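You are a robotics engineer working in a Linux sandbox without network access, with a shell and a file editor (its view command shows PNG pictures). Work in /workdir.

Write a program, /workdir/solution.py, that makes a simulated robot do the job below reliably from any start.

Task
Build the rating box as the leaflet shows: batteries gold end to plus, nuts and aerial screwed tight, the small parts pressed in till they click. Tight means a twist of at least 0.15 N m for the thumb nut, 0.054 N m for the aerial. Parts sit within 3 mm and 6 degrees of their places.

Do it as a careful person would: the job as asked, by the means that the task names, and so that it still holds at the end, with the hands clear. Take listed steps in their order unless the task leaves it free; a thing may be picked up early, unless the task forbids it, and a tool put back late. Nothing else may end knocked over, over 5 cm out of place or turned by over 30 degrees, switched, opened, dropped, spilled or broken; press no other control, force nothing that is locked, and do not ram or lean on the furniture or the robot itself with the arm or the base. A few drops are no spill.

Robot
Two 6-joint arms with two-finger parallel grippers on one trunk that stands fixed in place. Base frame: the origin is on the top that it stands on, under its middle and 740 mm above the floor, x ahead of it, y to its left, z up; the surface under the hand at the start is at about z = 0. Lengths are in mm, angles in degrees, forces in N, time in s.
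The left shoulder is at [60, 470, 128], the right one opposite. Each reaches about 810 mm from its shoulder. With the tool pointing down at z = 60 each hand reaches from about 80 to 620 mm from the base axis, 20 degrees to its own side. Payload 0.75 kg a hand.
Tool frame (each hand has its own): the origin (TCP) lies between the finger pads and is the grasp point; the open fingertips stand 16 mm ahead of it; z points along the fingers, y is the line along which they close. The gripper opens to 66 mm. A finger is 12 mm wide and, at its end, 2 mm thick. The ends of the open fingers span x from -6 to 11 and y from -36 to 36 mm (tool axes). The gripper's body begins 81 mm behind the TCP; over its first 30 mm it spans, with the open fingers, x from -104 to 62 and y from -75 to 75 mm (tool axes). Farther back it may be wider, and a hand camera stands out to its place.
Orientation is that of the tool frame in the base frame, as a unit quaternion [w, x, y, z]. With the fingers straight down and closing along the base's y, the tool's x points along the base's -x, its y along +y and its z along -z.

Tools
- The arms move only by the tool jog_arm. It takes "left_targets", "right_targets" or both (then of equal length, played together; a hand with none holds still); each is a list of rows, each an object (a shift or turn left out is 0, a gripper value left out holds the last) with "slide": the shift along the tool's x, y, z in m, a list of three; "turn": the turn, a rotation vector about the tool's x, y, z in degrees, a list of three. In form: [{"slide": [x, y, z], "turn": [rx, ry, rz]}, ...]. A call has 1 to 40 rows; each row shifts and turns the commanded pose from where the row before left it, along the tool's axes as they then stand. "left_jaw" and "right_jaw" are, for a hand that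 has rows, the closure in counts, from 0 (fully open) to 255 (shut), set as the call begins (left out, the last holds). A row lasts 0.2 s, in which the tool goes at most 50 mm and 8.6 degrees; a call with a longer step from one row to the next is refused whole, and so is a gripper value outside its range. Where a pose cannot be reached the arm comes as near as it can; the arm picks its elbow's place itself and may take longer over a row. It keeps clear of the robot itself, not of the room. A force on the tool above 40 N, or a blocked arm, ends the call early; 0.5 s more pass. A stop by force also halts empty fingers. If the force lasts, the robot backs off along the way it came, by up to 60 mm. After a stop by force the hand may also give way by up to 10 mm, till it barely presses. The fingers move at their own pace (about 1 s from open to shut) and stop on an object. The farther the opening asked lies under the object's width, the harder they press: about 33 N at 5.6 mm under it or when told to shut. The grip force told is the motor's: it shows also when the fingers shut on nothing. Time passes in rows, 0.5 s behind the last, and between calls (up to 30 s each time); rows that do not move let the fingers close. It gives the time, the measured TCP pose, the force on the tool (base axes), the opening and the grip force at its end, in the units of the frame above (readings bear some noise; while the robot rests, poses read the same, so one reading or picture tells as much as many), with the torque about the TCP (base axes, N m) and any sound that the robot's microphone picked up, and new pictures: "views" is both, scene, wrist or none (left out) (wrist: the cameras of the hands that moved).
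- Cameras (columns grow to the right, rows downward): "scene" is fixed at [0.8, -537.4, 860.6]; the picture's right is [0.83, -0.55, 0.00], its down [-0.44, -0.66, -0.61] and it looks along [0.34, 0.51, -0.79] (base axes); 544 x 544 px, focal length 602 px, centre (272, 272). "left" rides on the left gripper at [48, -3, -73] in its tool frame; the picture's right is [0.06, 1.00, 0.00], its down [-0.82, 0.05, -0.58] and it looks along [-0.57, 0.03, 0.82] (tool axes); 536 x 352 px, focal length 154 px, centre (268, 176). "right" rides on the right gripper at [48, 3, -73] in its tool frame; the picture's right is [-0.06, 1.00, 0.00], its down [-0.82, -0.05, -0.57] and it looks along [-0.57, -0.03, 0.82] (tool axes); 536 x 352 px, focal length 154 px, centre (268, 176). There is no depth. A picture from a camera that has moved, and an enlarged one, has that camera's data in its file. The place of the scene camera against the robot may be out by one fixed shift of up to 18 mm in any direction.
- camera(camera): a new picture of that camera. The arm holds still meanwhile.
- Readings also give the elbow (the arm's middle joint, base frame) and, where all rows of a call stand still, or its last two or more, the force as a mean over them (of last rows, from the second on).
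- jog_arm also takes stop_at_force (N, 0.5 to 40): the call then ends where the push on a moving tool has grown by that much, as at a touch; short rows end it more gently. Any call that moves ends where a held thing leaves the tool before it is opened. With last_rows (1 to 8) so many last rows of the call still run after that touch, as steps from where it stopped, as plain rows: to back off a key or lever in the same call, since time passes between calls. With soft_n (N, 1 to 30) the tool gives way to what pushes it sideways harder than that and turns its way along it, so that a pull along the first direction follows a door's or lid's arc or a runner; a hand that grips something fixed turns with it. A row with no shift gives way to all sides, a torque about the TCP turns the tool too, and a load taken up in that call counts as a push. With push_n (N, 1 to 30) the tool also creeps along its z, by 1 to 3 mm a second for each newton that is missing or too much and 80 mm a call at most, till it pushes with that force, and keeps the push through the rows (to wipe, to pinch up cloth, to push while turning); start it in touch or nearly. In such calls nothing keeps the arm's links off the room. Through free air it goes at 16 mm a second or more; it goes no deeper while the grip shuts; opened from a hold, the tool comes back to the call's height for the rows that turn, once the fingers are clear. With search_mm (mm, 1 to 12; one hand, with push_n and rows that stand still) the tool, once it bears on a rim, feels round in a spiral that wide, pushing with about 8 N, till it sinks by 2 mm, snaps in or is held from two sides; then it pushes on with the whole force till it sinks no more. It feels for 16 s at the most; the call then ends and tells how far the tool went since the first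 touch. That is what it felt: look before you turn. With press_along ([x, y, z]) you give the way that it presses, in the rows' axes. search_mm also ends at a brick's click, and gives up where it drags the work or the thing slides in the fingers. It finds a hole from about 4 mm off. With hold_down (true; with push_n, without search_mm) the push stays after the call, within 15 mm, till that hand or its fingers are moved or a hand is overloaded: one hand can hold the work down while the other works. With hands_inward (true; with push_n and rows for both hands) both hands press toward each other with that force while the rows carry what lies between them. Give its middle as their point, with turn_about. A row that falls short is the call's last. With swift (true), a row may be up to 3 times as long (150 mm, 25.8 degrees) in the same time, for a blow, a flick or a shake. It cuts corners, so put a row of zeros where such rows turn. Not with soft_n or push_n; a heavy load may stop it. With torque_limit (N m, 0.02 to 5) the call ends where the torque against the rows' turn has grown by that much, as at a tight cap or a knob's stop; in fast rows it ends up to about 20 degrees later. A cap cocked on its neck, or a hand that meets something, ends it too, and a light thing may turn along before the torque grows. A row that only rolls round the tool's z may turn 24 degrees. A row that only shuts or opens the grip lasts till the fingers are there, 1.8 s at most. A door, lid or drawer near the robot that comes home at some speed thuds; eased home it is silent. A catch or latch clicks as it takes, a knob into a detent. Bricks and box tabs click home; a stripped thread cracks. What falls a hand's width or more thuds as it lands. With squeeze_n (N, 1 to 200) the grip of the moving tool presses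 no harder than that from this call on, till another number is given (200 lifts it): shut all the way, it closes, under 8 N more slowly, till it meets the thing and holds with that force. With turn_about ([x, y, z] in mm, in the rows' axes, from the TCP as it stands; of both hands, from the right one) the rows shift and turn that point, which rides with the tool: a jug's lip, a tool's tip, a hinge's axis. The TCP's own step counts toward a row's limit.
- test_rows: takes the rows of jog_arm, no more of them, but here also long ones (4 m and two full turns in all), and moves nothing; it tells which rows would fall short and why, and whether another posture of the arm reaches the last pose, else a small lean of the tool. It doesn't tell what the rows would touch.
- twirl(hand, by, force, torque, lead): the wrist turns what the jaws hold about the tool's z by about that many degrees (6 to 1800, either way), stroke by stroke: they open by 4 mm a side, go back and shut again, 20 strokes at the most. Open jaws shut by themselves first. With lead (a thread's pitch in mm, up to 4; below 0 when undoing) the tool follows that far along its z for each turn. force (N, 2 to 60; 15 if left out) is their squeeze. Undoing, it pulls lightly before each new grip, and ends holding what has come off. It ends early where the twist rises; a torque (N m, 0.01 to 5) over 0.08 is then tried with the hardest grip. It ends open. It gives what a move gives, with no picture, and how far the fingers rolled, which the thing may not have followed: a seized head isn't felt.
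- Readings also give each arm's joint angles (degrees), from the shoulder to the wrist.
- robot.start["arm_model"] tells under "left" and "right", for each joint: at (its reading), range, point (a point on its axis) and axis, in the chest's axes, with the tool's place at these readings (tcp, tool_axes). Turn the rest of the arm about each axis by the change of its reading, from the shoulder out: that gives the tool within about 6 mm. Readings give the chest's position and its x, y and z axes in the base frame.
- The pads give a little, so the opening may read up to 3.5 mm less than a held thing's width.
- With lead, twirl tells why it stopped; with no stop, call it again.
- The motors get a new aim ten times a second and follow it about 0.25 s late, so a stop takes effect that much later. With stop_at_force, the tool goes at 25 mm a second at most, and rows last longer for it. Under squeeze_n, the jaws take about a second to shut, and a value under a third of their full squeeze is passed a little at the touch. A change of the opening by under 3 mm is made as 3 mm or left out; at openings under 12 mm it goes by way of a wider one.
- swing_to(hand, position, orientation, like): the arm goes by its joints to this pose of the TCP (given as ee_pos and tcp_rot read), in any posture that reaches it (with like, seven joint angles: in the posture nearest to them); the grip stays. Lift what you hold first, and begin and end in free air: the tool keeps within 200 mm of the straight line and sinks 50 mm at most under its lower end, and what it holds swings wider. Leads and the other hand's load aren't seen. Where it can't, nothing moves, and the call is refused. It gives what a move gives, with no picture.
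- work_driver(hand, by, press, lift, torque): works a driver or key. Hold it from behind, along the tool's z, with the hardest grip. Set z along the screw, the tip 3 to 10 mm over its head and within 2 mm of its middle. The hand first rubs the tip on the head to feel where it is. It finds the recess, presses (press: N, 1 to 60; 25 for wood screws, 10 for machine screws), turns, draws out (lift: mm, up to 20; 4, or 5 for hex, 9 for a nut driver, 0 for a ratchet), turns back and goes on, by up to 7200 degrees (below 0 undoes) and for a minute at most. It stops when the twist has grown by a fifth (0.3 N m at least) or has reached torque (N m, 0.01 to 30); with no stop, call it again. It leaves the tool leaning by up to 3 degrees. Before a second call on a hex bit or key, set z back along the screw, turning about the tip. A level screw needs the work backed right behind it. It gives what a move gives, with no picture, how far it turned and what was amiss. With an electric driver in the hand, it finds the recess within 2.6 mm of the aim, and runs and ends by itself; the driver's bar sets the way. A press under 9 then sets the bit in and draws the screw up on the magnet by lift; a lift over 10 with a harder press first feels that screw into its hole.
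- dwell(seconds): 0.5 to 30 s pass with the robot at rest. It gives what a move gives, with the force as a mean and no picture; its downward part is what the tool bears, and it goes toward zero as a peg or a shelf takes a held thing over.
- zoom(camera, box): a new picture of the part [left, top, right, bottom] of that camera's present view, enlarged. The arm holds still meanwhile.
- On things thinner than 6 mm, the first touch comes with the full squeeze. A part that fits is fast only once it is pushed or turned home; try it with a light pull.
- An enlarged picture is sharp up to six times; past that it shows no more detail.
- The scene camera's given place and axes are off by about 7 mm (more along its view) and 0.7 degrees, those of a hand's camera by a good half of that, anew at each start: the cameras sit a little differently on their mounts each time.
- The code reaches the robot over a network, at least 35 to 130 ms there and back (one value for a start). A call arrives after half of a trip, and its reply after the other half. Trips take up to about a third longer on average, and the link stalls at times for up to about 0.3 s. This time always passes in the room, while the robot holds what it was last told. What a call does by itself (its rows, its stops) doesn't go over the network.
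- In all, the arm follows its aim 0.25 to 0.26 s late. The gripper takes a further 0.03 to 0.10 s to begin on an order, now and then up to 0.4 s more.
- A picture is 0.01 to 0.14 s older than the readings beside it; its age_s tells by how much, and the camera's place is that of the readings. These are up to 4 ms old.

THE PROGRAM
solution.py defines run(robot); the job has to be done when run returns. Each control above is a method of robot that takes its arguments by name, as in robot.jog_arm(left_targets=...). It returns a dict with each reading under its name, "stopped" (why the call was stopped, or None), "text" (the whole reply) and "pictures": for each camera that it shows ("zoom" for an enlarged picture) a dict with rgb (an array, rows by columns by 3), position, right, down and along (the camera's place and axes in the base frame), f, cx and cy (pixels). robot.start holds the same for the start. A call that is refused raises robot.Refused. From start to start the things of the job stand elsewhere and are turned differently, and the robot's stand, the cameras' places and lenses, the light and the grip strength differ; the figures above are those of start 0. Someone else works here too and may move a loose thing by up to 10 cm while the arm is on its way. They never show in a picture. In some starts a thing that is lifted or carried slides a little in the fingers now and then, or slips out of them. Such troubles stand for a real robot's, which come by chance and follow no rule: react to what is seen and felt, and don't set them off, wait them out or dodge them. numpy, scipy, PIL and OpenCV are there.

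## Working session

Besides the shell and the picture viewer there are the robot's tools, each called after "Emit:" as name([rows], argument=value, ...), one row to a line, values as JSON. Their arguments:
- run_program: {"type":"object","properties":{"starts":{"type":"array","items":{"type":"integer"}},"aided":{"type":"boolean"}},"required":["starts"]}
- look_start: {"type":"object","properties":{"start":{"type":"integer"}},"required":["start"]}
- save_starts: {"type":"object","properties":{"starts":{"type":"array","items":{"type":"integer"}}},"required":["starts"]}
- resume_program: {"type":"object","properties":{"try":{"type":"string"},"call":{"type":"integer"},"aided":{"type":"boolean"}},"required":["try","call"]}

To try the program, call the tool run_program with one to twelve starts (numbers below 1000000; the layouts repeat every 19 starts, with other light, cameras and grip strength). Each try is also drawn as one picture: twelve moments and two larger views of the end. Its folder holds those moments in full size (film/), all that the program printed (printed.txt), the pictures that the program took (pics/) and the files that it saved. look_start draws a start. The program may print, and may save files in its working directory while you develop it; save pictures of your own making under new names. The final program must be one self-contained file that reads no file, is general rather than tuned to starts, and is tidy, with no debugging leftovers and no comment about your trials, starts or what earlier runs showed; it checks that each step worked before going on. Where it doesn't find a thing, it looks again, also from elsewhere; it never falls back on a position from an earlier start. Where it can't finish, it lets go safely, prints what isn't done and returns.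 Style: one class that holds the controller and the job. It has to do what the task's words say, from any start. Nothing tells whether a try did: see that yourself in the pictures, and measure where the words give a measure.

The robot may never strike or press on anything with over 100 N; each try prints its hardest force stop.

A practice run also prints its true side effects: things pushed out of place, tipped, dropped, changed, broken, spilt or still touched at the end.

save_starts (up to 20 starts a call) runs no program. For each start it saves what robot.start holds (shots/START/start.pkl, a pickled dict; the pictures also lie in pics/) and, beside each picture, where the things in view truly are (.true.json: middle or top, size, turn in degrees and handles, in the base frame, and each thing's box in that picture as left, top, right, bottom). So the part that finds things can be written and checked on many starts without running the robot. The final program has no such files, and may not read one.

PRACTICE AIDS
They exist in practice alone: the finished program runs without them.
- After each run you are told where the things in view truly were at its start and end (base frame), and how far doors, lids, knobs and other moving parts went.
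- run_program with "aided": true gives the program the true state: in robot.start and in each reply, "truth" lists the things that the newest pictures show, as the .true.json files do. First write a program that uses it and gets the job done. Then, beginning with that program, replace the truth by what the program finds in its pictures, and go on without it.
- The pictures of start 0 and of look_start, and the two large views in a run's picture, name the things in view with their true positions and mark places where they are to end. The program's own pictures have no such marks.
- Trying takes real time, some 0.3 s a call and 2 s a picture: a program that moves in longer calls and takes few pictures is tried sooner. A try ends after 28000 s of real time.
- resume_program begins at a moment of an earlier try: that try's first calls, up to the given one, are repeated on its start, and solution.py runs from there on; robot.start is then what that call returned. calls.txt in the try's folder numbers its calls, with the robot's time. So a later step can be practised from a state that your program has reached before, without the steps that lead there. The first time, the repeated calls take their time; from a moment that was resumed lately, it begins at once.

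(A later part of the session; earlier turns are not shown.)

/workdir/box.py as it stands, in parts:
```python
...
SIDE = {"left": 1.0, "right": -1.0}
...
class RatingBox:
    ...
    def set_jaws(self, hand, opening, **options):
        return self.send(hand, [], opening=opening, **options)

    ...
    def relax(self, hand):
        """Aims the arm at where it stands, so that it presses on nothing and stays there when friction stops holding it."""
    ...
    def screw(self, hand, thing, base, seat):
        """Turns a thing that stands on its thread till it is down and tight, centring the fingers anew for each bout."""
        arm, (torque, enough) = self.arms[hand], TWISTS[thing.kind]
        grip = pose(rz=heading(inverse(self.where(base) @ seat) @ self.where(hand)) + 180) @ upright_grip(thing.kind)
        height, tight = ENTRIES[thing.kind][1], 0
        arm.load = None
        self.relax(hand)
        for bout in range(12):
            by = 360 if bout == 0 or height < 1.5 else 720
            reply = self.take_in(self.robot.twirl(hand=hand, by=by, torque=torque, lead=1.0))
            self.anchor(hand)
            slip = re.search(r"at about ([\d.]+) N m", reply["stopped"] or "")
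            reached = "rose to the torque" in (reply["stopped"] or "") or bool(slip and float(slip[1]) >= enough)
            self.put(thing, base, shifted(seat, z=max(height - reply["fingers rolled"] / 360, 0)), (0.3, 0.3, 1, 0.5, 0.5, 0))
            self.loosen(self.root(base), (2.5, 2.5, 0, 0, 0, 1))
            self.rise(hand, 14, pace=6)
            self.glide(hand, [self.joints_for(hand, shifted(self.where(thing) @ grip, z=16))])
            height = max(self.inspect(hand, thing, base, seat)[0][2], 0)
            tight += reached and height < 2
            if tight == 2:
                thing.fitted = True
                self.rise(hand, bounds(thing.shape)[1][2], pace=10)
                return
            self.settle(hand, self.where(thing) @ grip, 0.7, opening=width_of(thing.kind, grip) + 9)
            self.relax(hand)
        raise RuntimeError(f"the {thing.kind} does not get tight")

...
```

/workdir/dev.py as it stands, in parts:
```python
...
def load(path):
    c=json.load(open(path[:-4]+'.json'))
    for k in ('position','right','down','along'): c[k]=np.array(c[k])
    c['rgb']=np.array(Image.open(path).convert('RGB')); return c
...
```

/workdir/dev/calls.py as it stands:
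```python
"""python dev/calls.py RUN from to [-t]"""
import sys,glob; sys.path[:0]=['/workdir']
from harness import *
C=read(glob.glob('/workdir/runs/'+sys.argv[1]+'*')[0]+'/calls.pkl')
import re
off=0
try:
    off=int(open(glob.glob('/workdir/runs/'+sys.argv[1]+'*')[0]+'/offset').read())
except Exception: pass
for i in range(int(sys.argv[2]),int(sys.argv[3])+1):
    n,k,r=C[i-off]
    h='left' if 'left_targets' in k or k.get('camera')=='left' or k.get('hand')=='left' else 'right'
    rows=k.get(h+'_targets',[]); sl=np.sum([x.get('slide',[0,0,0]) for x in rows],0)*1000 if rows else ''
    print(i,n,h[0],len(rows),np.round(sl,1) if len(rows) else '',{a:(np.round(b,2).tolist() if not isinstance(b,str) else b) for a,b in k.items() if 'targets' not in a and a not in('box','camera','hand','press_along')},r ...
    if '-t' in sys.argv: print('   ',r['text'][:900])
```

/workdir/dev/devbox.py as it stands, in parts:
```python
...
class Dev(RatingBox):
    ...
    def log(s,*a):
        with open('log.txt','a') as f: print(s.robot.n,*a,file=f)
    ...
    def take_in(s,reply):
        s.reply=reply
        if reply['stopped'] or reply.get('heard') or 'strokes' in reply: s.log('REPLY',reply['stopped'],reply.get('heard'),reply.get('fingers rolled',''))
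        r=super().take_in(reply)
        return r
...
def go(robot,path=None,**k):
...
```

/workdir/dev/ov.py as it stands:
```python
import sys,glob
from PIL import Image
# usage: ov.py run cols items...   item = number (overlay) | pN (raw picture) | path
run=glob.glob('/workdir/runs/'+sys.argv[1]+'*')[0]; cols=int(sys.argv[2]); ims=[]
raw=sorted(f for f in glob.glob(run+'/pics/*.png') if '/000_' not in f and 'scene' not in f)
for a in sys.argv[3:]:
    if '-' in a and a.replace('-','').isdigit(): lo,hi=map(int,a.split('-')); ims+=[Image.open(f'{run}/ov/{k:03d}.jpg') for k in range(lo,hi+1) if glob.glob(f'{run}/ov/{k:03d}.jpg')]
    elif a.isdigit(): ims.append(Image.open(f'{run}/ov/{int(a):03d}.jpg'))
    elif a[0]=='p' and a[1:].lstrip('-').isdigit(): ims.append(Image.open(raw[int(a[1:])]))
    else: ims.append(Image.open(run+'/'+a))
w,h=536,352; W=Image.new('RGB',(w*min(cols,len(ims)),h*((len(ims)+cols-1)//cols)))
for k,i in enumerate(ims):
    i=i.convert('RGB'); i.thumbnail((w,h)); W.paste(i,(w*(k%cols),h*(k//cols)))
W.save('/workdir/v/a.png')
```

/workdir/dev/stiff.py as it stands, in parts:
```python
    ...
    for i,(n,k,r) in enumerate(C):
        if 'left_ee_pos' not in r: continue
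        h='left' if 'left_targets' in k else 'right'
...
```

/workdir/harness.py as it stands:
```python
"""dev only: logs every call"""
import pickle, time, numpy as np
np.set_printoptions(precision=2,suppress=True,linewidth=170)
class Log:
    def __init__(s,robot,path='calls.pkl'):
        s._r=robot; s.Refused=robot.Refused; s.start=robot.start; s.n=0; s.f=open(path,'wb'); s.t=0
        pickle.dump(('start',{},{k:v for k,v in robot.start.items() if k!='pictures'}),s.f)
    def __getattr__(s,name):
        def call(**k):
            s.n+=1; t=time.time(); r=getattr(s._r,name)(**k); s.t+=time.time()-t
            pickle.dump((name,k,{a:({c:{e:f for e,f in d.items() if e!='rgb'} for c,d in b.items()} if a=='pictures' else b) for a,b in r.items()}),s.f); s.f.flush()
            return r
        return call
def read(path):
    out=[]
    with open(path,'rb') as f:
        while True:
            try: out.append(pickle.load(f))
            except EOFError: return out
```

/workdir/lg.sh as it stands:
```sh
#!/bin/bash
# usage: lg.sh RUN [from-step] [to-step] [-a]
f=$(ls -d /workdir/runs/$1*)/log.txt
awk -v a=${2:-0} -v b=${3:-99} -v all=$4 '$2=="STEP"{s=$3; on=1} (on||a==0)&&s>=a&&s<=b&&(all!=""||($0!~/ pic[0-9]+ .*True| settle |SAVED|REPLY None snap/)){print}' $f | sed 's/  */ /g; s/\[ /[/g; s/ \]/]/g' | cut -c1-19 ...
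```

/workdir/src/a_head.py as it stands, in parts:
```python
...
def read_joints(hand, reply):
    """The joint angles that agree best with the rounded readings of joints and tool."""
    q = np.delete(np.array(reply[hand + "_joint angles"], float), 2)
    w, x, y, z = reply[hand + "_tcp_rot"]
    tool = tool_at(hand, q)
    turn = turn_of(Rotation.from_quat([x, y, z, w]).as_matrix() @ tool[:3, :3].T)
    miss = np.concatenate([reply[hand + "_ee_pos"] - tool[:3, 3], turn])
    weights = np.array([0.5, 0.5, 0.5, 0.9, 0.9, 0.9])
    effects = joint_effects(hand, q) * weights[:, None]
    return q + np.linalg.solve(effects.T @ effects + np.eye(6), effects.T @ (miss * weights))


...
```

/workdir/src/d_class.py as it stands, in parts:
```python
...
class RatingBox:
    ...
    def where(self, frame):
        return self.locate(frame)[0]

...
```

View /workdir/v/a.png

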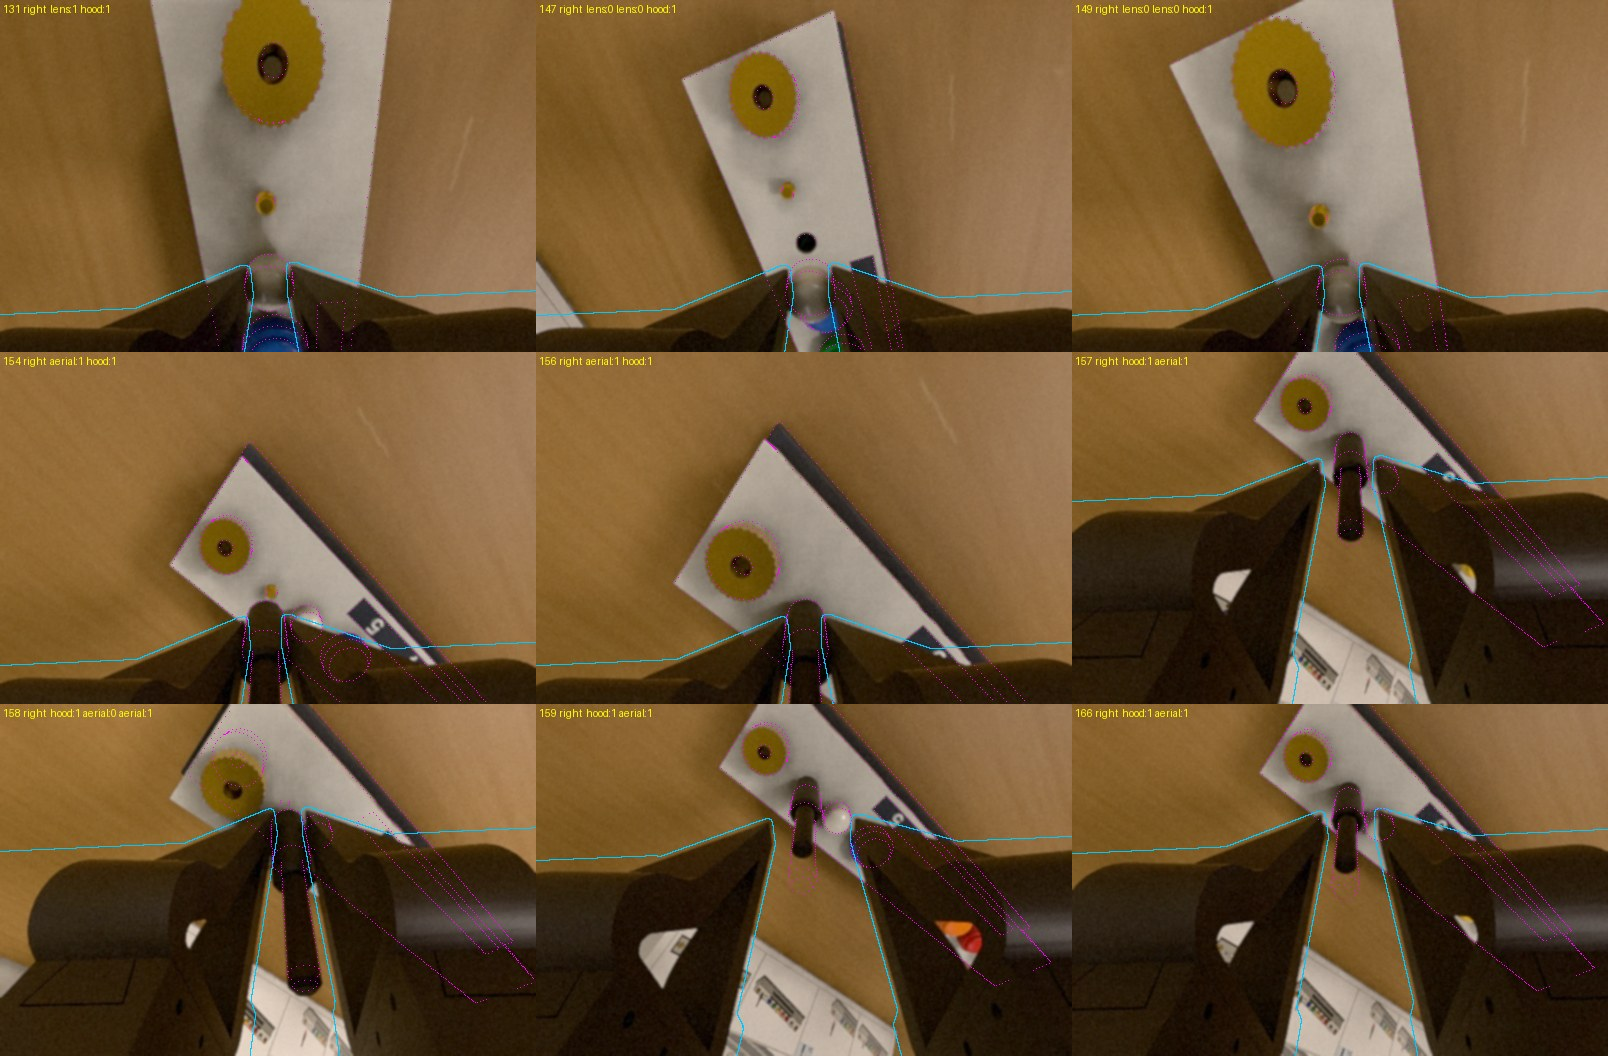

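```bash
cd /workdir && python - <<'E'
import sys,glob; sys.path[:0]=['/workdir']
from harness import *
for f in sorted(glob.glob('runs/04[27]*/calls.pkl')):
    C=read(f); last=None
    for i,(n,k,r) in enumerate(C):
        if n=='twirl':
            h=k['hand']; print(f[5:15],i,h[0],k['by'],k['torque'],'z',last[h+'_ee_pos'][2],np.subtract(r[h+'_ee_pos'],last[h+'_ee_pos']),'F',last[h+'_wrist_force'][2],r[h+'_wrist_force'][2],'op',last[h+'_opening'],r[h+'_opening'],'q6',last[h+'_joint angles'][6],r[h+'_joint angles'][6],r['fingers rolled'],r.get('strokes'),(r['stopped'] or '')[:34])
        if 'left_ee_pos' in r: last=r
E
./lg.sh 047_start0 14 15 -a | sed -n 8,24p;  python dev/calls.py 047_start0 536 545 | cut -c1-200
```

```text
042_start0 229 l 360 0.2 z 78.4 [ 0.7 -0.1 -1. ] F 5.9 0.1 op 20.8 33.0 q6 -6.7 -5.8 360.0 4 
042_start0 237 l 720 0.2 z 78.0 [-1.3  0.9 -6. ] F -0.6 0.4 op 30.1 33.9 q6 -7.3 -5.1 720.0 6 
042_start0 244 l 720 0.2 z 76.8 [-3.   1.4 -7.7] F -0.4 -0.5 op 30.7 33.6 q6 -7.7 -4.4 720.0 6 
042_start0 251 l 360 0.2 z 74.2 [ 0.2  0.9 -4.7] F 0.2 0.7 op 30.7 33.6 q6 -6.9 -5.8 360.0 4 
042_start0 259 l 360 0.2 z 73.1 [3.1 5.7 2.6] F 0.6 -0.3 op 30.7 52.8 q6 -6.8 -70.1 117.0 3 the twist at the wrist rose to the
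042_start0 266 l 360 0.2 z 74.0 [ 0.8 -1.2 -1.3] F 0.0 -0.4 op 31.0 33.3 q6 -7.0 -15.1 182.0 5 the twist at the wrist rose to the
042_start0 298 r 360 0.2 z 75.7 [ 0.2  0.5 -6.4] F 8.1 0.7 op 20.5 33.0 q6 -4.7 -5.9 360.0 4 
042_start0 306 r 720 0.2 z 77.5 [-2.5  0.2 -3.4] F 0.5 -1.0 op 29.8 65.9 q6 -5.0 -6.7 720.0 6 
042_start0 313 r 720 0.2 z 74.8 [-1.7  1.1 -3.5] F 0.4 -0.1 op 31.0 32.6 q6 -2.7 -5.1 720.0 6 
042_start0 321 r 360 0.2 z 73.0 [-0.5 -0.1 -1.5] F 0.5 0.5 op 29.8 32.6 q6 -2.1 -3.3 360.0 4 
042_start0 328 r 360 0.2 z 72.4 [ 7.7 -0.9  5.7] F 0.2 -0.4 op 29.8 53.4 q6 -2.0 78.4 102.0 3 the twist at the wrist rose to the
042_start0 337 r 360 0.2 z 72.3 [-6.5 15.7  1.6] F 0.3 0.4 op 31.4 0.0 q6 -4.2 71.1 287.0 3 the grip shut on nothing
042_start0 344 r 360 0.2 z 72.8 [-1.4 -0.6 -1.9] F -0.4 -0.3 op 31.0 65.6 q6 -4.9 82.2 284.0 4 the twist at the wrist rose to the
042_start0 352 r 360 0.2 z 72.7 [-1.7 -1.  -0.8] F 0.8 0.1 op 30.7 33.3 q6 -5.2 23.5 201.0 4 the twist at the wrist rose to the
042_start1 275 l 360 0.2 z 76.7 [ 0.2 -0.4  1.2] F 7.2 -0.4 op 20.3 32.8 q6 -6.7 -5.6 360.0 4 
042_start1 282 l 720 0.2 z 78.2 [-15.1  -7.8  -7.4] F 1.4 -0.3 op 29.8 52.9 q6 -7.2 -4.7 720.0 9 
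042_start1 289 l 720 0.2 z 75.7 [-0.7 -0.5 -5.1] F 0.3 -1.4 op 30.5 33.6 q6 -9.3 -6.3 720.0 6 
042_start1 297 l 360 0.2 z 74.6 [-0.1  3.1 -4.1] F -0.5 0.4 op 30.7 33.6 q6 -9.1 -7.7 360.0 4 
042_start1 307 l 360 0.2 z 73.5 [ 2.4 -3.3 -0.9] F 0.4 -1.0 op 30.7 65.9 q6 -9.2 -75.4 102.0 3 the twist at the wrist rose to the
042_start1 314 l 360 0.2 z 74.2 [-4.7  3.2 -3.5] F -0.9 -0.5 op 30.9 34.3 q6 -11.5 22.1 146.0 4 the twist at the wrist rose to the
042_start1 363 r 360 0.2 z 77.7 [ 0.2  0.9 -5.4] F 11.4 0.3 op 20.7 33.7 q6 6.5 6.4 360.0 4 
042_start1 371 r 720 0.2 z 77.6 [-1.4 -0.9 -5.4] F -0.7 -0.6 op 30.8 33.7 q6 6.2 2.5 720.0 6 
042_start1 378 r 720 0.2 z 75.4 [-0.7 -0.7 -4.5] F -0.3 1.0 op 30.7 33.7 q6 7.2 3.4 720.0 6 
042_start1 385 r 360 0.2 z 72.7 [ 0.9 -4.3 -3.6] F 0.8 -0.4 op 30.7 32.8 q6 7.4 5.9 360.0 4 
042_start1 393 r 360 0.2 z 72.7 [-1.2 -0.3 -1. ] F -0.4 0.2 op 29.7 33.3 q6 7.8 -21.8 206.0 5 the twist at the wrist rose to the
042_start1 405 r 360 0.2 z 72.1 [1.2 7.4 2.7] F -0.4 3.6 op 30.2 42.1 q6 8.4 66.7 96.0 2 the grip shut on nothing
042_start1 414 r 360 0.2 z 73.7 [-2.  -2.  -3.6] F -0.4 -0.8 op 31.2 33.7 q6 7.4 6.4 360.0 4 
042_start1 423 r 360 0.2 z 72.3 [-0.3  0.  -3.2] F -0.3 -0.7 op 30.7 33.6 q6 7.7 20.6 166.0 5 the twist at the wrist rose to the
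042_start1 430 r 360 0.2 z 72.3 [-0.3 -1.3 -2.7] F -0.5 0.5 op 30.7 53.3 q6 7.8 -3.5 166.0 5 the twist at the wrist rose to the
042_start2 229 r 360 0.2 z 78.7 [-1.3 -0.8 -1.4] F 4.6 0.3 op 20.6 33.8 q6 3.3 2.6 360.0 4 
042_start2 237 r 720 0.2 z 78.5 [-0.5 -1.9 -5.3] F 0.0 -1.3 op 30.8 32.5 q6 3.1 -0.7 720.0 6 
042_start2 244 r 720 0.2 z 75.4 [-1.8  2.4 -4.9] F -0.3 0.1 op 32.5 65.7 q6 2.9 -83.5 720.0 6 
042_start2 251 r 360 0.2 z 74.9 [ 3.3 -3.4 -4.4] F -0.4 -0.1 op 30.7 53.7 q6 3.2 1.5 360.0 4 
042_start2 257 r 360 0.2 z 73.9 [1.2 6.8 4.7] F -0.1 -0.5 op 30.7 53.1 q6 4.5 106.2 128.0 3 the twist at the wrist rose to the
042_start2 264 r 360 0.2 z 74.3 [-0.1 -0.5  3.3] F -0.7 1.8 op 31.1 65.6 q6 2.8 58.7 107.0 3 the twist at the wrist rose to the
042_start2 313 l 360 0.2 z 79.4 [-1.6  1.7 -4.4] F 8.3 -0.4 op 20.8 34.0 q6 4.4 6.4 360.0 4 
042_start2 323 l 720 0.2 z 77.7 [-2.7  1.3 -8.4] F -0.1 -1.4 op 31.0 33.3 q6 3.8 6.8 720.0 6 
042_start2 330 l 720 0.2 z 76.0 [-1.1  0.9 -6.9] F 0.7 0.7 op 30.2 66.0 q6 4.4 7.4 720.0 6 
042_start2 337 l 360 0.2 z 72.7 [ 0.5 -0.6 -2.6] F -0.4 -0.3 op 31.0 52.8 q6 5.4 6.8 360.0 4 
042_start2 345 l 360 0.2 z 73.2 [-1.7  1.2 -3.1] F -0.9 0.3 op 30.8 33.3 q6 5.0 30.1 211.0 5 the twist at the wrist rose to the
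042_start2 352 l 360 0.2 z 71.5 [12.6 10.5  0. ] F -1.1 1.8 op 30.2 0.0 q6 4.9 -85.0 82.0 2 the grip shut on nothing
042_start2 361 l 360 0.2 z 73.2 [-1.3  1.3 -4.2] F 1.3 -0.2 op 31.0 33.3 q6 5.3 17.7 167.0 5 the twist at the wrist rose to the
042_start2 374 l 360 0.2 z 71.2 [14.7  7.3  1.1] F -0.3 0.8 op 30.2 0.0 q6 5.1 -94.7 92.0 3 the grip shut on nothing
042_start2 386 l 360 0.2 z 72.8 [-1.3  2.  -3.8] F -0.9 -0.4 op 31.0 34.2 q6 6.1 -9.0 233.0 6 the twist at the wrist rose to the
042_start2 395 l 360 0.2 z 72.4 [ 1.8  1.9 -2.9] F -0.1 0.0 op 31.2 53.5 q6 5.7 74.9 227.0 6 the twist at the wrist rose to the
047_start0 141 r 360 0.09 z 91.1 [-0.7 -0.2 -3.2] F -0.4 0.9 op 13.4 23.0 q6 -3.6 -4.5 360.0 4 
047_start0 150 r 720 0.09 z 89.2 [ -4.2  -2.4 -12.3] F -0.1 -0.2 op 23.0 14.1 q6 -2.8 -33.2 510.0 7 it has come off its thread and is 
047_start0 159 r 720 0.09 z 110.0 [ -1.5 -10.3  -4.8] F 0.7 0.2 op 23.7 34.6 q6 0.1 32.1 302.0 6 the twist at the wrist rose to the
047_start0 167 r 720 0.09 z 107.8 [0.1 1.7 2.4] F -0.4 -1.0 op 24.6 13.4 q6 -2.3 14.9 77.0 2 the twist at the wrist rose to the
047_start0 175 r 720 0.09 z 107.1 [ 0.2 -0.1  1.7] F -0.1 -0.6 op 24.6 6.7 q6 -3.4 -3.4 0.0 0 the grip shut on nothing
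047_start0 183 r 720 0.09 z 106.8 [ 0.7 -0.1 -0.2] F 0.4 0.2 op 23.7 22.7 q6 -3.1 17.2 21.0 2 the twist at the wrist rose to the
047_start0 191 r 720 0.09 z 105.5 [-0.3  0.   0.1] F 0.5 -0.1 op 22.7 22.7 q6 -3.0 17.4 21.0 2 the twist at the wrist rose to the
047_start0 198 r 720 0.09 z 103.9 [-1.  -0.9 -2.7] F 0.3 0.1 op 22.7 23.0 q6 -3.2 -19.5 43.0 2 the twist at the wrist rose to the
047_start0 205 r 720 0.09 z 101.7 [ 0.7 -1.2  0.3] F -0.4 0.0 op 23.0 23.7 q6 -3.1 17.6 21.0 2 the twist at the wrist rose to the
047_start0 213 r 720 0.09 z 102.1 [-0.4  0.3  0.1] F -0.1 -0.2 op 23.7 22.7 q6 -3.2 2.3 65.0 2 the twist at the wrist rose to the
047_start0 221 r 720 0.09 z 98.9 [ 0.  -0.1  0. ] F -0.3 -0.2 op 22.7 23.0 q6 -3.6 17.3 21.0 2 the twist at the wrist rose to the
047_start0 228 r 720 0.09 z 99.0 [ 0.4 -0.8 -1.8] F -1.2 0.2 op 23.0 23.0 q6 -3.5 -26.3 37.0 2 the twist at the wrist rose to the
531 pic123 lens True score 0.78 share 0.89 moved [-0. 0.3 0.1 0. -0. -0.2]
531 RECEIVE held [2.7 -0. 3.] grip z 27.5
531 held [2.7 -0. 3.]
532 pic124 lens True score 0.79 share 0.91 moved [-0.7 0. 0.1 -0.3 -0. 0.9]
533 settle 1 [-1.9 -0. 1.7] [0.3 -0.1 0.1]
533 held [2.9 -0.3 3.]
534 pic125 lens True score 0.80 share 0.86 moved [0.3 0. 0.5 0.1 -0. 0.2]
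535 settle 1 [-0.9 0.2 0.1] [0.2 -0.5 0.2]
539 held [2.9 -0.9 2.4]
540 pic126 lens True score 0.78 share 0.87 moved [-0.2 0. -0.3 0. -0.1 0.2]
543 settle 3 [0.4 -0.8 -1.] [-0. -0.2 -0.1]
543 held [2.8 -0.6 2.4]
544 pic127 lens True score 0.61 share 0.89 moved [0.1 0. 0.1 -0. -0. 0.2]
545 settle 1 [-0.3 0.3 0.7] [-0. -0. 0.2]
546 held [2.6 0. 27.1]
546 CLASP lens open 14.1 pad [2.5 0. 14.6]
546 RECEIVED right [2.6 0. 27.1]
536 jog_arm r 3 [0 0 0] {'right_jaw': 255} 1605.8 [275.6, -44.2, 222.9] [-0.9, 0.9, 0.1] 0.0  
537 jog_arm r 14 [0 0 0] {'push_n': 4} 1609.1 [279.7, -29.6, 217.7] [-1.4, -5.4, -0.7] 0.0  
538 jog_arm r 4 [  2.   -2.5 -17.9] {} 1610.5 [276.3, -39.2, 218.5] [1.0, 1.2, -0.3] 0.0  
539 jog_arm r 3 [0 0 0] {'right_jaw': 0} 1612.5 [276.1, -40.1, 218.7] [0.5, 1.3, -1.2] 65.9  
540 zoom r 0  {} None None None None  
541 jog_arm r 15 [-1.4  6.9 15.6] {} 1616.4 [278.0, -25.4, 222.0] [0.3, -0.4, 0.9] 65.9  
542 jog_arm r 15 [ 1.7  0.5 -0.9] {} 1620.0 [280.7, -24.7, 222.1] [0.2, 0.3, 0.9] 65.9  
543 jog_arm r 15 [-0.2 -0.9 -1.1] {} 1623.8 [280.2, -26.8, 221.9] [-0.2, 0.0, 0.7] 65.9  
544 zoom r 0  {} None None None None  
545 jog_arm r 16 [-0.4 -0.4  4.1] {} 1627.8 [279.1, -22.0, 222.9] [0.8, 0.1, 1.6] 65.9  
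```

```bash
cd /workdir && cat > solution.py <<'E'
import sys; sys.path[:0]=['/workdir/dev']
from devbox import *
def roll(s,hand,by,step,first=0,**k):
    arm=s.arms[hand]; n=math.ceil(abs(by)/step)
    rows=[{}]*first+[{"turn":[0,0,by/n]}]*n
    r=s.take_in(s.robot.jog_arm(**{hand+"_targets":rows},**k))
    arm.aim=arm.aim.copy(); arm.aim[5]-=SIDE[hand]*by
    if r['stopped']: arm.aim[5]=arm.q[5]
    return r
def nut(s,hand):
    T=[t for t in s.robot.zoom(camera=hand,box=[134,100,402,276]).get('truth',[]) if t['name']=='thumb nut' and t['centre'][2]>40]
    return [(t['centre'],t['yaw'],t['tilt']) for t in T]
def screw(s,hand,thing,base,seat):
    arm=s.arms[hand]; side=SIDE[hand]; arm.load=None; s.relax(hand)
    def say(t): s.log(t,'q6',arm.q[5].round(1),'T',arm.torque,'F',arm.force,'op',arm.opening,'at',s.where(hand)[:3,3].round(1))
    say('start'); s.log(nut(s,hand))
    jaw=lambda o:{hand+'_jaw':int(255*(1-o/66))}
    for k in range(14):
        r=roll(s,hand,110+side*arm.aim[5],22,first=4 if k else 0,torque_limit=0.1,**jaw(0)); say('turned')
        if k%3==0 or r['stopped']: s.log(nut(s,hand))
        if r['stopped']: break
        roll(s,hand,-220,22,first=3,**jaw(30)); say('back')
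    s.set_jaws(hand,30,rest=3); say('open'); roll(s,hand,-60+side*arm.aim[5],22); say('back'); s.log(nut(s,hand))
    s.set_jaws(hand,0,rest=4); say('shut')
    for k in range(16):
        roll(s,hand,3,3); say('step')
        if k%4==3: s.log(nut(s,hand))
    s.set_jaws(hand,30,rest=3); say('open'); s.log(nut(s,hand))
    raise SystemError
Dev.screw=screw
def run(robot):
    go(robot,'042_start0/done5',patience=1)
E
```

```text
(no output)
```

Emit:
resume_program(try="042_start0", call=210, aided=true)

```text
start 0: the program ran to its end; ended at 562 s after 73 calls; force stops 0; side effects: none; picture: runs/048_start0/film.png
truly, at the start (base frame, mm): rating box chassis middle [363.0, 20.0, 33.0], turned -83.0 degrees; circuit board middle [309.0, 278.0, 22.0], turned -78.0 degrees; rating box hood middle [491.0, 26.0, 28.0], turned -88.0 degrees; battery middle [385.0, 309.0, 15.0], turned -77.0 degrees; battery middle [434.0, 320.0, 15.0], turned -77.0 degrees; radio module middle [129.0, 310.0, 8.0], turned -27.0 degrees; buzzer middle [198.0, 73.0, 8.0], turned -68.0 degrees; thumb nut middle [132.0, 98.0, 9.0], turned 162.0 degrees; thumb nut middle [186.0, 240.0, 9.0], turned -13.0 degrees; red push button middle [260.0, -108.0, 12.0], turned -95.0 degrees; orange push button middle [515.0, -377.0, 12.0], turned 170.0 degrees; yellow push button middle [415.0, -296.0, 12.0], turned 139.0 degrees; green push button middle [222.0, -285.0, 12.0], turned 146.0 degrees; blue push button middle [436.0, -383.0, 12.0], turned 160.0 degrees; volume knob middle [228.0, -176.0, 9.0], turned -62.0 degrees; lamp lens middle [249.0, 43.0, 10.0], turned -14.0 degrees
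truly, at the end (base frame, mm): rating box chassis middle [363.0, 21.0, 33.0], turned -83.0 degrees; circuit board middle [370.0, -39.0, 24.0], turned -83.0 degrees; rating box hood middle [362.0, 21.0, 38.0], turned -83.0 degrees; battery middle [350.0, 128.0, 21.0], turned -84.0 degrees; radio module middle [367.0, -16.0, 32.0], turned 98.0 degrees; thumb nut middle [132.0, 98.0, 9.0], turned 162.0 degrees; thumb nut middle [345.0, 172.0, 62.0], turned -135.0 degrees; red push button middle [260.0, -108.0, 12.0], turned -95.0 degrees; orange push button middle [515.0, -377.0, 12.0], turned 170.0 degrees; yellow push button middle [415.0, -296.0, 12.0], turned 139.0 degrees; green push button middle [222.0, -285.0, 12.0], turned 146.0 degrees; blue push button middle [436.0, -383.0, 12.0], turned 160.0 degrees; volume knob middle [228.0, -176.0, 9.0], turned -62.0 degrees; lamp lens middle [249.0, 43.0, 10.0], turned -14.0 degrees; aerial middle [143.0, -105.0, 42.0], turned -147.0 degrees; module holder middle [255.0, 150.0, 6.0], turned -90.0 degrees
```

```bash
cd /workdir && sed -n '/HOVER/,$p' runs/048_start0/log.txt | sed 's/  */ /g' | cut -c1-170 | head -80
```

```text
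226 HOVER off [-0.5 0.1 14.8] lean 0.1 pad [-0. 0.1 7.2] q [46. 15. 97. -0. 70. -8.] truetilt [0, 1]
227 PUSH 5 off [0.7 0.6 5.8] lean 0.3 F [-0.8 -1.2 5.6] open 20.8 
228 pic64 nut True score 0.83 share 0.83 moved [ 0. -0. 0. 0.2 0.2 0. ]
228 pic64 hood True score 0.88 share 0.97 moved [ 0.2 -0.1 0.1 -0. 0. 0.1]
228 GAUGE [0.7 0.6 5.8] pic 64
229 start q6 -7.9 T [-0.03 -0.05 0.01] F [-0.6 -0.5 -1.6] op 20.8 at [349.6 173.7 79.8]
230 [([342.0, 172.0, 69.0], 4.0, 0)]
231 turned q6 -109.7 T [-0.07 0.02 0.04] F [ 1.5 -2.6 -2.6] op 20.8 at [350.4 173.7 80.5]
232 [([342.0, 172.0, 70.0], -98.0, 1)]
233 back q6 108.9 T [ 0. 0.01 -0.05] F [-0.4 0.7 -0.4] op 29.8 at [350.2 174.4 81.4]
234 turned q6 -109.4 T [-0.16 0.02 0.02] F [-0.5 -0.5 -0.3] op 20.5 at [348.4 172.6 80.9]
235 back q6 109.1 T [ 0. -0.01 -0.01] F [ 0.4 -0.6 -1.7] op 30.4 at [350.1 174.4 81.4]
236 turned q6 -109.6 T [-0.09 0. 0. ] F [-1.8 0.9 0.6] op 20.5 at [347.8 172.5 81.2]
237 back q6 108.9 T [ 0.05 0.03 -0.04] F [ 0.3 -1.5 -0.1] op 30.4 at [350.1 174.2 81.7]
238 turned q6 -109.4 T [-0.16 0.01 0.06] F [-0.2 -1.1 -0.3] op 20.8 at [349. 172.9 81.2]
239 [([342.0, 172.0, 66.0], -34.0, 0)]
240 back q6 109.0 T [ 0.03 0.02 -0.04] F [ 1. -1.1 -0.2] op 29.8 at [350.3 173.8 82.1]
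241 turned q6 -109.5 T [-0.1 -0.05 0.03] F [-0.6 -0.4 -0.5] op 20.5 at [349.7 173.3 81.7]
242 back q6 109.0 T [0.07 0.01 0. ] F [-0.3 -0.3 -1. ] op 30.4 at [349.9 174.8 82. ]
243 turned q6 -109.4 T [-0.09 -0.01 0.04] F [-0.2 -0.5 0.4] op 20.5 at [348.7 173.1 81.8]
244 back q6 109.0 T [ 0.03 0. -0.01] F [ 1.4 -0.1 0.4] op 30.4 at [350.7 174.1 82.2]
245 turned q6 -109.6 T [-0.09 -0.02 0.07] F [-2.2 -0.4 -0.4] op 20.8 at [348. 172.9 82. ]
246 [([342.0, 172.0, 64.0], 29.0, 0)]
247 back q6 109.3 T [ 0.01 -0.03 -0.05] F [-1.4 1.6 -0.5] op 29.8 at [349.8 174.6 82.4]
248 turned q6 -109.5 T [-0.11 0. 0.06] F [-2.6 0.1 -0.9] op 20.8 at [348.7 173.2 81.9]
249 back q6 109.2 T [0.05 0. 0.03] F [ 0.5 -0.5 0.4] op 30.7 at [350.4 174.6 82.5]
250 turned q6 -109.4 T [-0.18 0. 0.03] F [-1.4 0.5 1. ] op 20.5 at [348.1 172.9 82. ]
251 back q6 109.3 T [ 0.02 0.04 -0.02] F [ 1.4 -0.3 -0.5] op 30.4 at [350.4 173.9 82.4]
252 turned q6 -109.6 T [-0.05 -0.04 0.02] F [ 0.1 -1. 0.8] op 20.5 at [348.9 173.1 81.9]
253 [([342.0, 172.0, 62.0], 92.0, 0)]
254 back q6 109.1 T [ 0.04 -0.02 -0.04] F [ 0.1 0.2 -0.7] op 30.7 at [350.3 174.4 82.5]
255 REPLY stopped in row 14 (left hand): the torque grew by the amount asked; the commanded pose is now the measured one None 
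255 turned q6 -107.9 T [ 0.01 -0.03 -0.11] F [ 0.6 0.5 -1. ] op 20.8 at [349. 173.3 82.1]
256 [([342.0, 172.0, 62.0], -126.0, 0)]
257 open q6 -106.9 T [ 0.01 -0.04 -0.02] F [-0.1 0.2 0. ] op 29.8 at [348.8 173.6 82.1]
258 back q6 60.3 T [ 0.02 -0.02 -0.04] F [ 0.4 0.3 -0.5] op 29.8 at [349.2 173.5 82.2]
259 [([342.0, 172.0, 62.0], -126.0, 0)]
260 shut q6 60.5 T [-0.01 -0.01 -0.08] F [0.3 1. 0.5] op 20.5 at [348.9 173.3 82.2]
261 step q6 58.4 T [ 0.05 -0.01 0.11] F [-1.1 0.7 2.5] op 20.5 at [348.7 173.4 82.2]
262 step q6 55.3 T [0.06 0.01 0.16] F [-0.4 0.6 0.9] op 20.2 at [348.7 173.5 82.2]
263 step q6 52.5 T [0.07 0.01 0.23] F [-0.3 0.4 0.9] op 20.2 at [349. 173.5 82.1]
264 step q6 49.7 T [0.03 0.02 0.24] F [-0.9 -0.3 0.1] op 20.2 at [349.1 173.5 82.1]
265 [([342.0, 172.0, 62.0], -128.0, 0)]
266 step q6 46.6 T [ 0.09 -0.01 0.3 ] F [-0.7 -1.2 1.7] op 20.2 at [349.2 173.6 82.1]
267 step q6 44.0 T [-0.14 -0.02 0.26] F [-0.5 0.8 -0.2] op 20.5 at [349.1 173.6 82.2]
268 step q6 40.5 T [ 0.03 -0.01 0.3 ] F [-2.2 1.7 3.6] op 20.5 at [348.9 173.6 82.1]
269 step q6 37.9 T [-0.03 0.04 0.31] F [-1.8 1. 0.8] op 20.5 at [348.6 173.7 82.1]
270 [([342.0, 172.0, 62.0], -135.0, 0)]
271 step q6 34.7 T [ 0.02 -0.05 0.28] F [-2.3 2.8 1.8] op 20.5 at [348. 173.8 82.2]
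272 step q6 31.6 T [ 0.03 -0.06 0.26] F [-2.5 3.6 2.2] op 20.5 at [347.4 174. 82.2]
273 step q6 27.9 T [ 0.01 -0.01 0.1 ] F [-3.3 4.3 1.4] op 20.5 at [346.9 174.5 82.2]
274 step q6 25.0 T [0.1 0.01 0.13] F [-5.4 4.2 5.7] op 20.2 at [346.5 174.9 82.1]
275 [([342.0, 172.0, 62.0], -135.0, 0)]
276 step q6 22.4 T [0.04 0.02 0.2 ] F [-4.8 6.7 4.7] op 19.8 at [346.3 175.1 82.2]
277 step q6 19.4 T [ 0.05 -0.03 0.26] F [-5.9 5.5 4.3] op 19.8 at [345.9 175.6 82.1]
278 step q6 16.7 T [0.01 0.06 0.28] F [-6.4 5.8 3.5] op 19.8 at [345.5 175.7 82.1]
279 step q6 13.5 T [0.11 0.02 0.09] F [-7.6 7. 8.3] op 19.5 at [345. 176.5 82. ]
280 [([342.0, 172.0, 62.0], -136.0, 0)]
281 open q6 13.3 T [ 0.01 0.04 -0.01] F [-0.9 0.7 0.4] op 30.4 at [342.7 176.3 81.5]
282 [([345.0, 172.0, 62.0], -135.0, 0)]
282 END 6 fitted, setbacks 0 pics 64 wall 175 robot 173 cpu 2
283 FINAL chassis [363.0, 21.0] -83.0 | blue [410. 23. 12.] yaw -117 tilt 0 | yellow [321. 13. 12.] yaw -138 tilt 0 | nut [-152. 1. 62.] yaw -52 tilt 0 | battery [-43. 0.
```

```bash
cd /workdir && python - <<'E'
import sys,glob; sys.path[:0]=['/workdir']
from harness import *
import json
for run,a,b in (('047_start0',534,550),('045_start0',536,555)):
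    C=read(f'runs/{run}/calls.pkl')
    for i in range(a,b):
        n,k,r=C[i-516]
        if 'left_ee_pos' in r: print(i,[x for x in k if 'targ' not in x],'L',r['left_ee_pos'],r['left_wrist_force'],r['left_opening'],'R',r['right_ee_pos'],r['right_wrist_force'],r['right_opening'])
        else: print(i,[(t['centre'],t['tilt']) for t in r['truth'] if t['name']=='lamp lens'])
G={}
for f in glob.glob('runs/0[2-4]*/calls.pkl'):
    try:C=read(f)
    except Exception: continue
    for n,k,r in C:
        for h in('left','right'):
            if r.get(h+'_grip_force',0)>0: G.setdefault(f.split('start')[1].split('/')[0],[]).append(r[h+'_grip_force'])
print({k:max(v) for k,v in G.items()})
for s in range(19):
    t=json.load(open(glob.glob(f'shots/{s}/**/*scene*.true.json',recursive=True)[0]))['things']
    print(s,[(x['centre'][:2],x['yaw']) for x in t if 'chassis' in x['name'] or 'leaflet' in x['name']],end='; ')
E
```

```text
534 [([285.0, -9.0, 228.0], 90)]
535 [] L [291.4, 4.4, 230.9] [-0.1, -1.0, 0.2] 14.4 R [276.0, -44.0, 224.9] [-0.1, -0.5, 0.7] 65.9
536 ['right_jaw'] L [291.8, 4.7, 230.9] [-0.4, 0.1, 1.4] 14.4 R [275.6, -44.2, 222.9] [-0.9, 0.9, 0.1] 0.0
537 ['push_n'] L [295.6, 6.7, 230.4] [0.0, 4.2, 0.2] 14.4 R [279.7, -29.6, 217.7] [-1.4, -5.4, -0.7] 0.0
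538 [] L [294.3, 5.9, 230.3] [0.0, 0.2, 0.4] 14.4 R [276.3, -39.2, 218.5] [1.0, 1.2, -0.3] 0.0
539 ['right_jaw'] L [294.2, 5.8, 230.1] [-0.7, 0.5, 0.8] 14.4 R [276.1, -40.1, 218.7] [0.5, 1.3, -1.2] 65.9
540 [([288.0, -8.0, 226.0], 90)]
541 [] L [294.0, 5.7, 229.8] [-0.1, 0.4, 0.4] 14.4 R [278.0, -25.4, 222.0] [0.3, -0.4, 0.9] 65.9
542 [] L [293.9, 5.7, 229.6] [0.0, 0.3, 0.4] 14.4 R [280.7, -24.7, 222.1] [0.2, 0.3, 0.9] 65.9
543 [] L [293.7, 5.6, 229.4] [0.1, 0.2, 0.7] 14.4 R [280.2, -26.8, 221.9] [-0.2, 0.0, 0.7] 65.9
544 [([288.0, -8.0, 225.0], 90)]
545 [] L [293.6, 5.5, 229.2] [0.0, 0.9, 0.8] 14.4 R [279.1, -22.0, 222.9] [0.8, 0.1, 1.6] 65.9
546 ['right_jaw'] L [293.5, 5.4, 229.1] [-0.7, -0.2, 0.0] 14.4 R [279.3, -22.1, 221.6] [0.8, 0.8, 0.1] 14.1
547 ['left_jaw'] L [293.9, 5.6, 228.2] [0.0, -1.8, 0.1] 65.9 R [279.3, -22.3, 221.3] [-0.3, 0.2, 0.8] 14.1
548 [] L [291.9, 65.4, 230.9] [2.0, -0.9, -1.3] 65.9 R [279.5, -22.3, 221.2] [-0.2, 0.0, 1.4] 14.1
549 [] L [221.9, 428.5, 250.5] [0.8, 0.8, -1.5] 65.9 R [279.4, -22.6, 220.4] [0.0, -0.1, 1.0] 14.1
536 [([284.0, -9.0, 227.0], 90)]
537 [] L [291.0, 4.8, 230.1] [0.7, -0.4, 0.5] 14.4 R [276.6, -43.3, 224.6] [0.1, 0.6, 1.0] 65.9
538 ['right_jaw'] L [291.2, 4.8, 229.7] [-0.5, 0.1, 0.9] 14.4 R [277.1, -43.3, 223.3] [0.5, 1.1, 1.0] 0.0
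539 ['push_n'] L [294.7, 6.7, 229.4] [0.0, 4.6, 1.5] 14.4 R [280.2, -29.8, 218.0] [-1.0, -5.7, -1.3] 0.0
540 [] L [293.8, 6.5, 229.3] [-0.2, 0.0, 0.4] 14.4 R [278.2, -39.8, 219.4] [0.6, 2.1, -0.8] 0.0
541 ['right_jaw'] L [293.6, 6.5, 229.1] [-0.5, 0.5, -0.1] 14.4 R [277.4, -40.8, 219.5] [0.5, 1.7, -0.5] 65.9
542 [([287.0, -7.0, 226.0], 90)]
543 [] L [293.4, 6.3, 228.8] [-0.2, 0.3, 0.9] 14.4 R [278.2, -23.9, 220.1] [-0.1, 0.7, 1.3] 65.9
544 [] L [293.5, 6.0, 228.7] [0.4, 1.0, 0.7] 14.4 R [281.0, -25.9, 222.9] [1.0, 0.9, 1.1] 65.9
545 [([287.0, -7.0, 225.0], 90)]
546 [] L [293.4, 6.1, 227.8] [0.7, 0.2, -1.3] 14.4 R [281.3, -22.4, 223.7] [-0.1, 0.1, 0.2] 65.9
547 [] L [293.3, 6.1, 227.6] [0.8, -0.1, 0.0] 14.4 R [279.9, -21.6, 222.4] [-1.4, 0.7, 0.1] 65.9
548 [] L [293.1, 6.1, 227.4] [0.2, 0.0, -0.6] 14.4 R [279.4, -21.5, 222.4] [-0.4, -0.9, 0.8] 65.9
549 [] L [293.0, 6.1, 227.3] [-0.3, 1.0, 0.3] 14.4 R [280.6, -20.9, 221.7] [0.8, 0.4, 0.6] 65.9
550 [] L [292.9, 5.9, 227.3] [-0.2, 1.1, 0.8] 14.4 R [280.5, -22.4, 224.1] [0.1, 0.2, 0.8] 65.9
551 ['right_jaw'] L [293.0, 5.7, 227.1] [-0.2, -0.3, 0.0] 14.4 R [281.2, -22.9, 222.2] [0.6, -0.2, 0.8] 14.1
552 ['left_jaw'] L [292.9, 5.7, 227.1] [-0.2, 1.1, 0.9] 65.9 R [281.2, -22.9, 222.0] [0.1, 0.3, 0.6] 14.1
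553 [] L [291.7, 65.9, 229.5] [0.4, -1.3, -1.2] 65.9 R [281.1, -22.8, 221.8] [-0.3, 0.3, 0.5] 14.1
554 [] L [221.3, 428.3, 250.9] [0.0, -0.1, -1.1] 65.9 R [281.1, -23.0, 221.3] [0.3, -0.3, 0.3] 14.1
{'2': 33.9, '0': 34.0, '1': 34.0, '3': 30.7}
0 [([363.0, 20.0], -83.0)]; 1 [([321.0, -67.0], -92.0)]; 2 [([296.0, 46.0], 90.0)]; 3 [([315.0, 88.0], -88.0)]; 4 [([241.0, -2.0], -88.0)]; 5 [([340.0, -39.0], -90.0)]; 6 [([211.0, 63.0], 96.0)]; 7 [([346.0, 82.0], -96.0)]; 8 [([327.0, -10.0], -89.0)]; 9 [([315.0, -30.0], -90.0)]; 10 [([360.0, -35.0], -95.0)]; 11 [([311.0, -77.0], -92.0)]; 12 [([354.0, 19.0], -94.0)]; 13 [([273.0, 67.0], -91.0)]; 14 [([362.0, 137.0], -88.0)]; 15 [([340.0, -32.0], 92.0)]; 16 [([265.0, 20.0], -90.0)]; 17 [([359.0, 139.0], -101.0)]; 18 [([361.0, -28.0], 97.0)]; 
```

```bash
cd /workdir && python - <<'E'
import sys,glob; sys.path[:0]=['/workdir']
from harness import *
for run,L in (('047_start0',(551,552,554,555,560,561,589,590,604,605,607,619,620,622,623,629,630)),('045_start0',(556,557,564,565,568))):
    C=read(f'runs/{run}/calls.pkl')
    for i in L:
        n,k,r=C[i-516]
        if 'left_ee_pos' in r: print(i,[x for x in k if 'targ' not in x],'R',r['right_ee_pos'],r['right_wrist_force'],r['right_opening'])
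        else: print(i,[(t['centre'],t['tilt']) for t in r['truth'] if t['name']=='lamp lens'])
E
```

```text
551 [] R [384.5, -83.0, 114.2] [-2.2, -2.5, -0.9] 14.1
552 [([382.0, -82.0, 96.0], 0)]
554 [] R [381.2, -83.7, 82.4] [0.7, -0.3, 1.1] 14.1
555 [([379.0, -83.0, 64.0], 1)]
560 ['push_n', 'press_along', 'search_mm'] R [380.8, -82.7, 76.9] [-3.1, -4.4, 10.9] 14.1
561 [([378.0, -82.0, 59.0], 1)]
589 ['push_n', 'press_along', 'search_mm'] R [381.0, -82.6, 78.1] [-5.5, -7.3, 10.3] 14.1
590 [([378.0, -82.0, 59.0], 2)]
604 [] R [307.6, -220.4, 67.8] [-0.1, 0.2, 0.3] 14.1
605 [([303.0, -218.0, 48.0], 3)]
607 ['push_n', 'press_along'] R [307.0, -219.1, 29.1] [0.6, -0.3, 7.2] 14.1
619 [] R [306.3, -221.4, 25.7] [-0.6, -0.4, 0.3] 27.8
620 ['right_jaw'] R [305.4, -222.2, 24.4] [-0.5, 0.6, 2.9] 14.4
622 [] R [378.9, -83.4, 114.7] [-1.6, -2.7, -0.6] 14.4
623 [([376.0, -81.0, 100.0], 1)]
629 ['push_n', 'press_along', 'search_mm'] R [381.1, -85.7, 73.0] [-1.5, -1.7, 9.6] 14.4
630 [([378.0, -83.0, 59.0], 1)]
556 [] R [384.2, -83.4, 115.1] [-1.8, -2.6, -0.7] 14.1
557 [([381.0, -80.0, 97.0], 3)]
564 ['push_n', 'press_along', 'search_mm'] R [381.5, -81.4, 77.2] [-4.3, -8.3, 8.7] 14.1
565 [([378.0, -83.0, 58.0], 6)]
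568 ['push_n', 'press_along'] R [381.6, -81.2, 76.1] [-4.6, -7.5, 21.7] 14.1
```

```bash
cd /workdir && python dev/calls.py 046_start0 580 584 | cut -c1-160; python dev/calls.py 047_start0 616 621 | cut -c1-160; python dev/ov.py 047_start0 3 126-129 144 147
```

```text
580 jog_arm r 13 [ 0.6 -0.4 -2.8] {} 1730.9 [381.6, -75.8, 91.9] [-0.4, -1.3, -0.1] 0.0  
581 jog_arm r 13 [0.4 0.7 2.6] {} 1734.0 [381.2, -77.1, 89.5] [-0.3, 1.2, 0.8] 0.0  
582 jog_arm r 8 [0 0 0] {'push_n': 8} 1736.2 [381.3, -77.0, 70.6] [-0.4, 0.5, 13.2] 0.0  
583 jog_arm r 11 [-2.9  2.7  6. ] {'push_n': 20} 1739.0 [381.2, -77.2, 70.5] [-1.7, -1.4, 20.4] 0.0  
584 jog_arm r 4 [  7.3  -3.5 -22.8] {} 1740.4 [381.3, -77.0, 70.6] [-2.3, -1.9, 0.6] 0.0  
616 jog_arm r 13 [ 0.3 -0.2  1.4] {'right_jaw': 146} 1843.4 [305.0, -219.6, 40.5] [0.7, 0.7, 0.3] 27.8  
617 jog_arm r 13 [-0.5 -1.2 -0.6] {'right_jaw': 146} 1846.6 [307.6, -220.2, 40.8] [0.4, 0.2, 1.3] 27.8  
618 jog_arm r 13 [ 0.6  0.7 -0.2] {'right_jaw': 146} 1849.8 [306.3, -219.4, 40.9] [0.0, 0.6, 0.2] 27.8  
619 jog_arm r 4 [-0.1 -0.9 14.4] {} 1851.1 [306.3, -221.4, 25.7] [-0.6, -0.4, 0.3] 27.8  
620 jog_arm r 3 [0 0 0] {'right_jaw': 255} 1852.7 [305.4, -222.2, 24.4] [-0.5, 0.6, 2.9] 14.4  
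621 jog_arm r 6 [ -1.7  -2.5 -50.9] {} 1854.5 [305.6, -224.4, 66.5] [0.0, 0.4, -0.9] 14.4  
```

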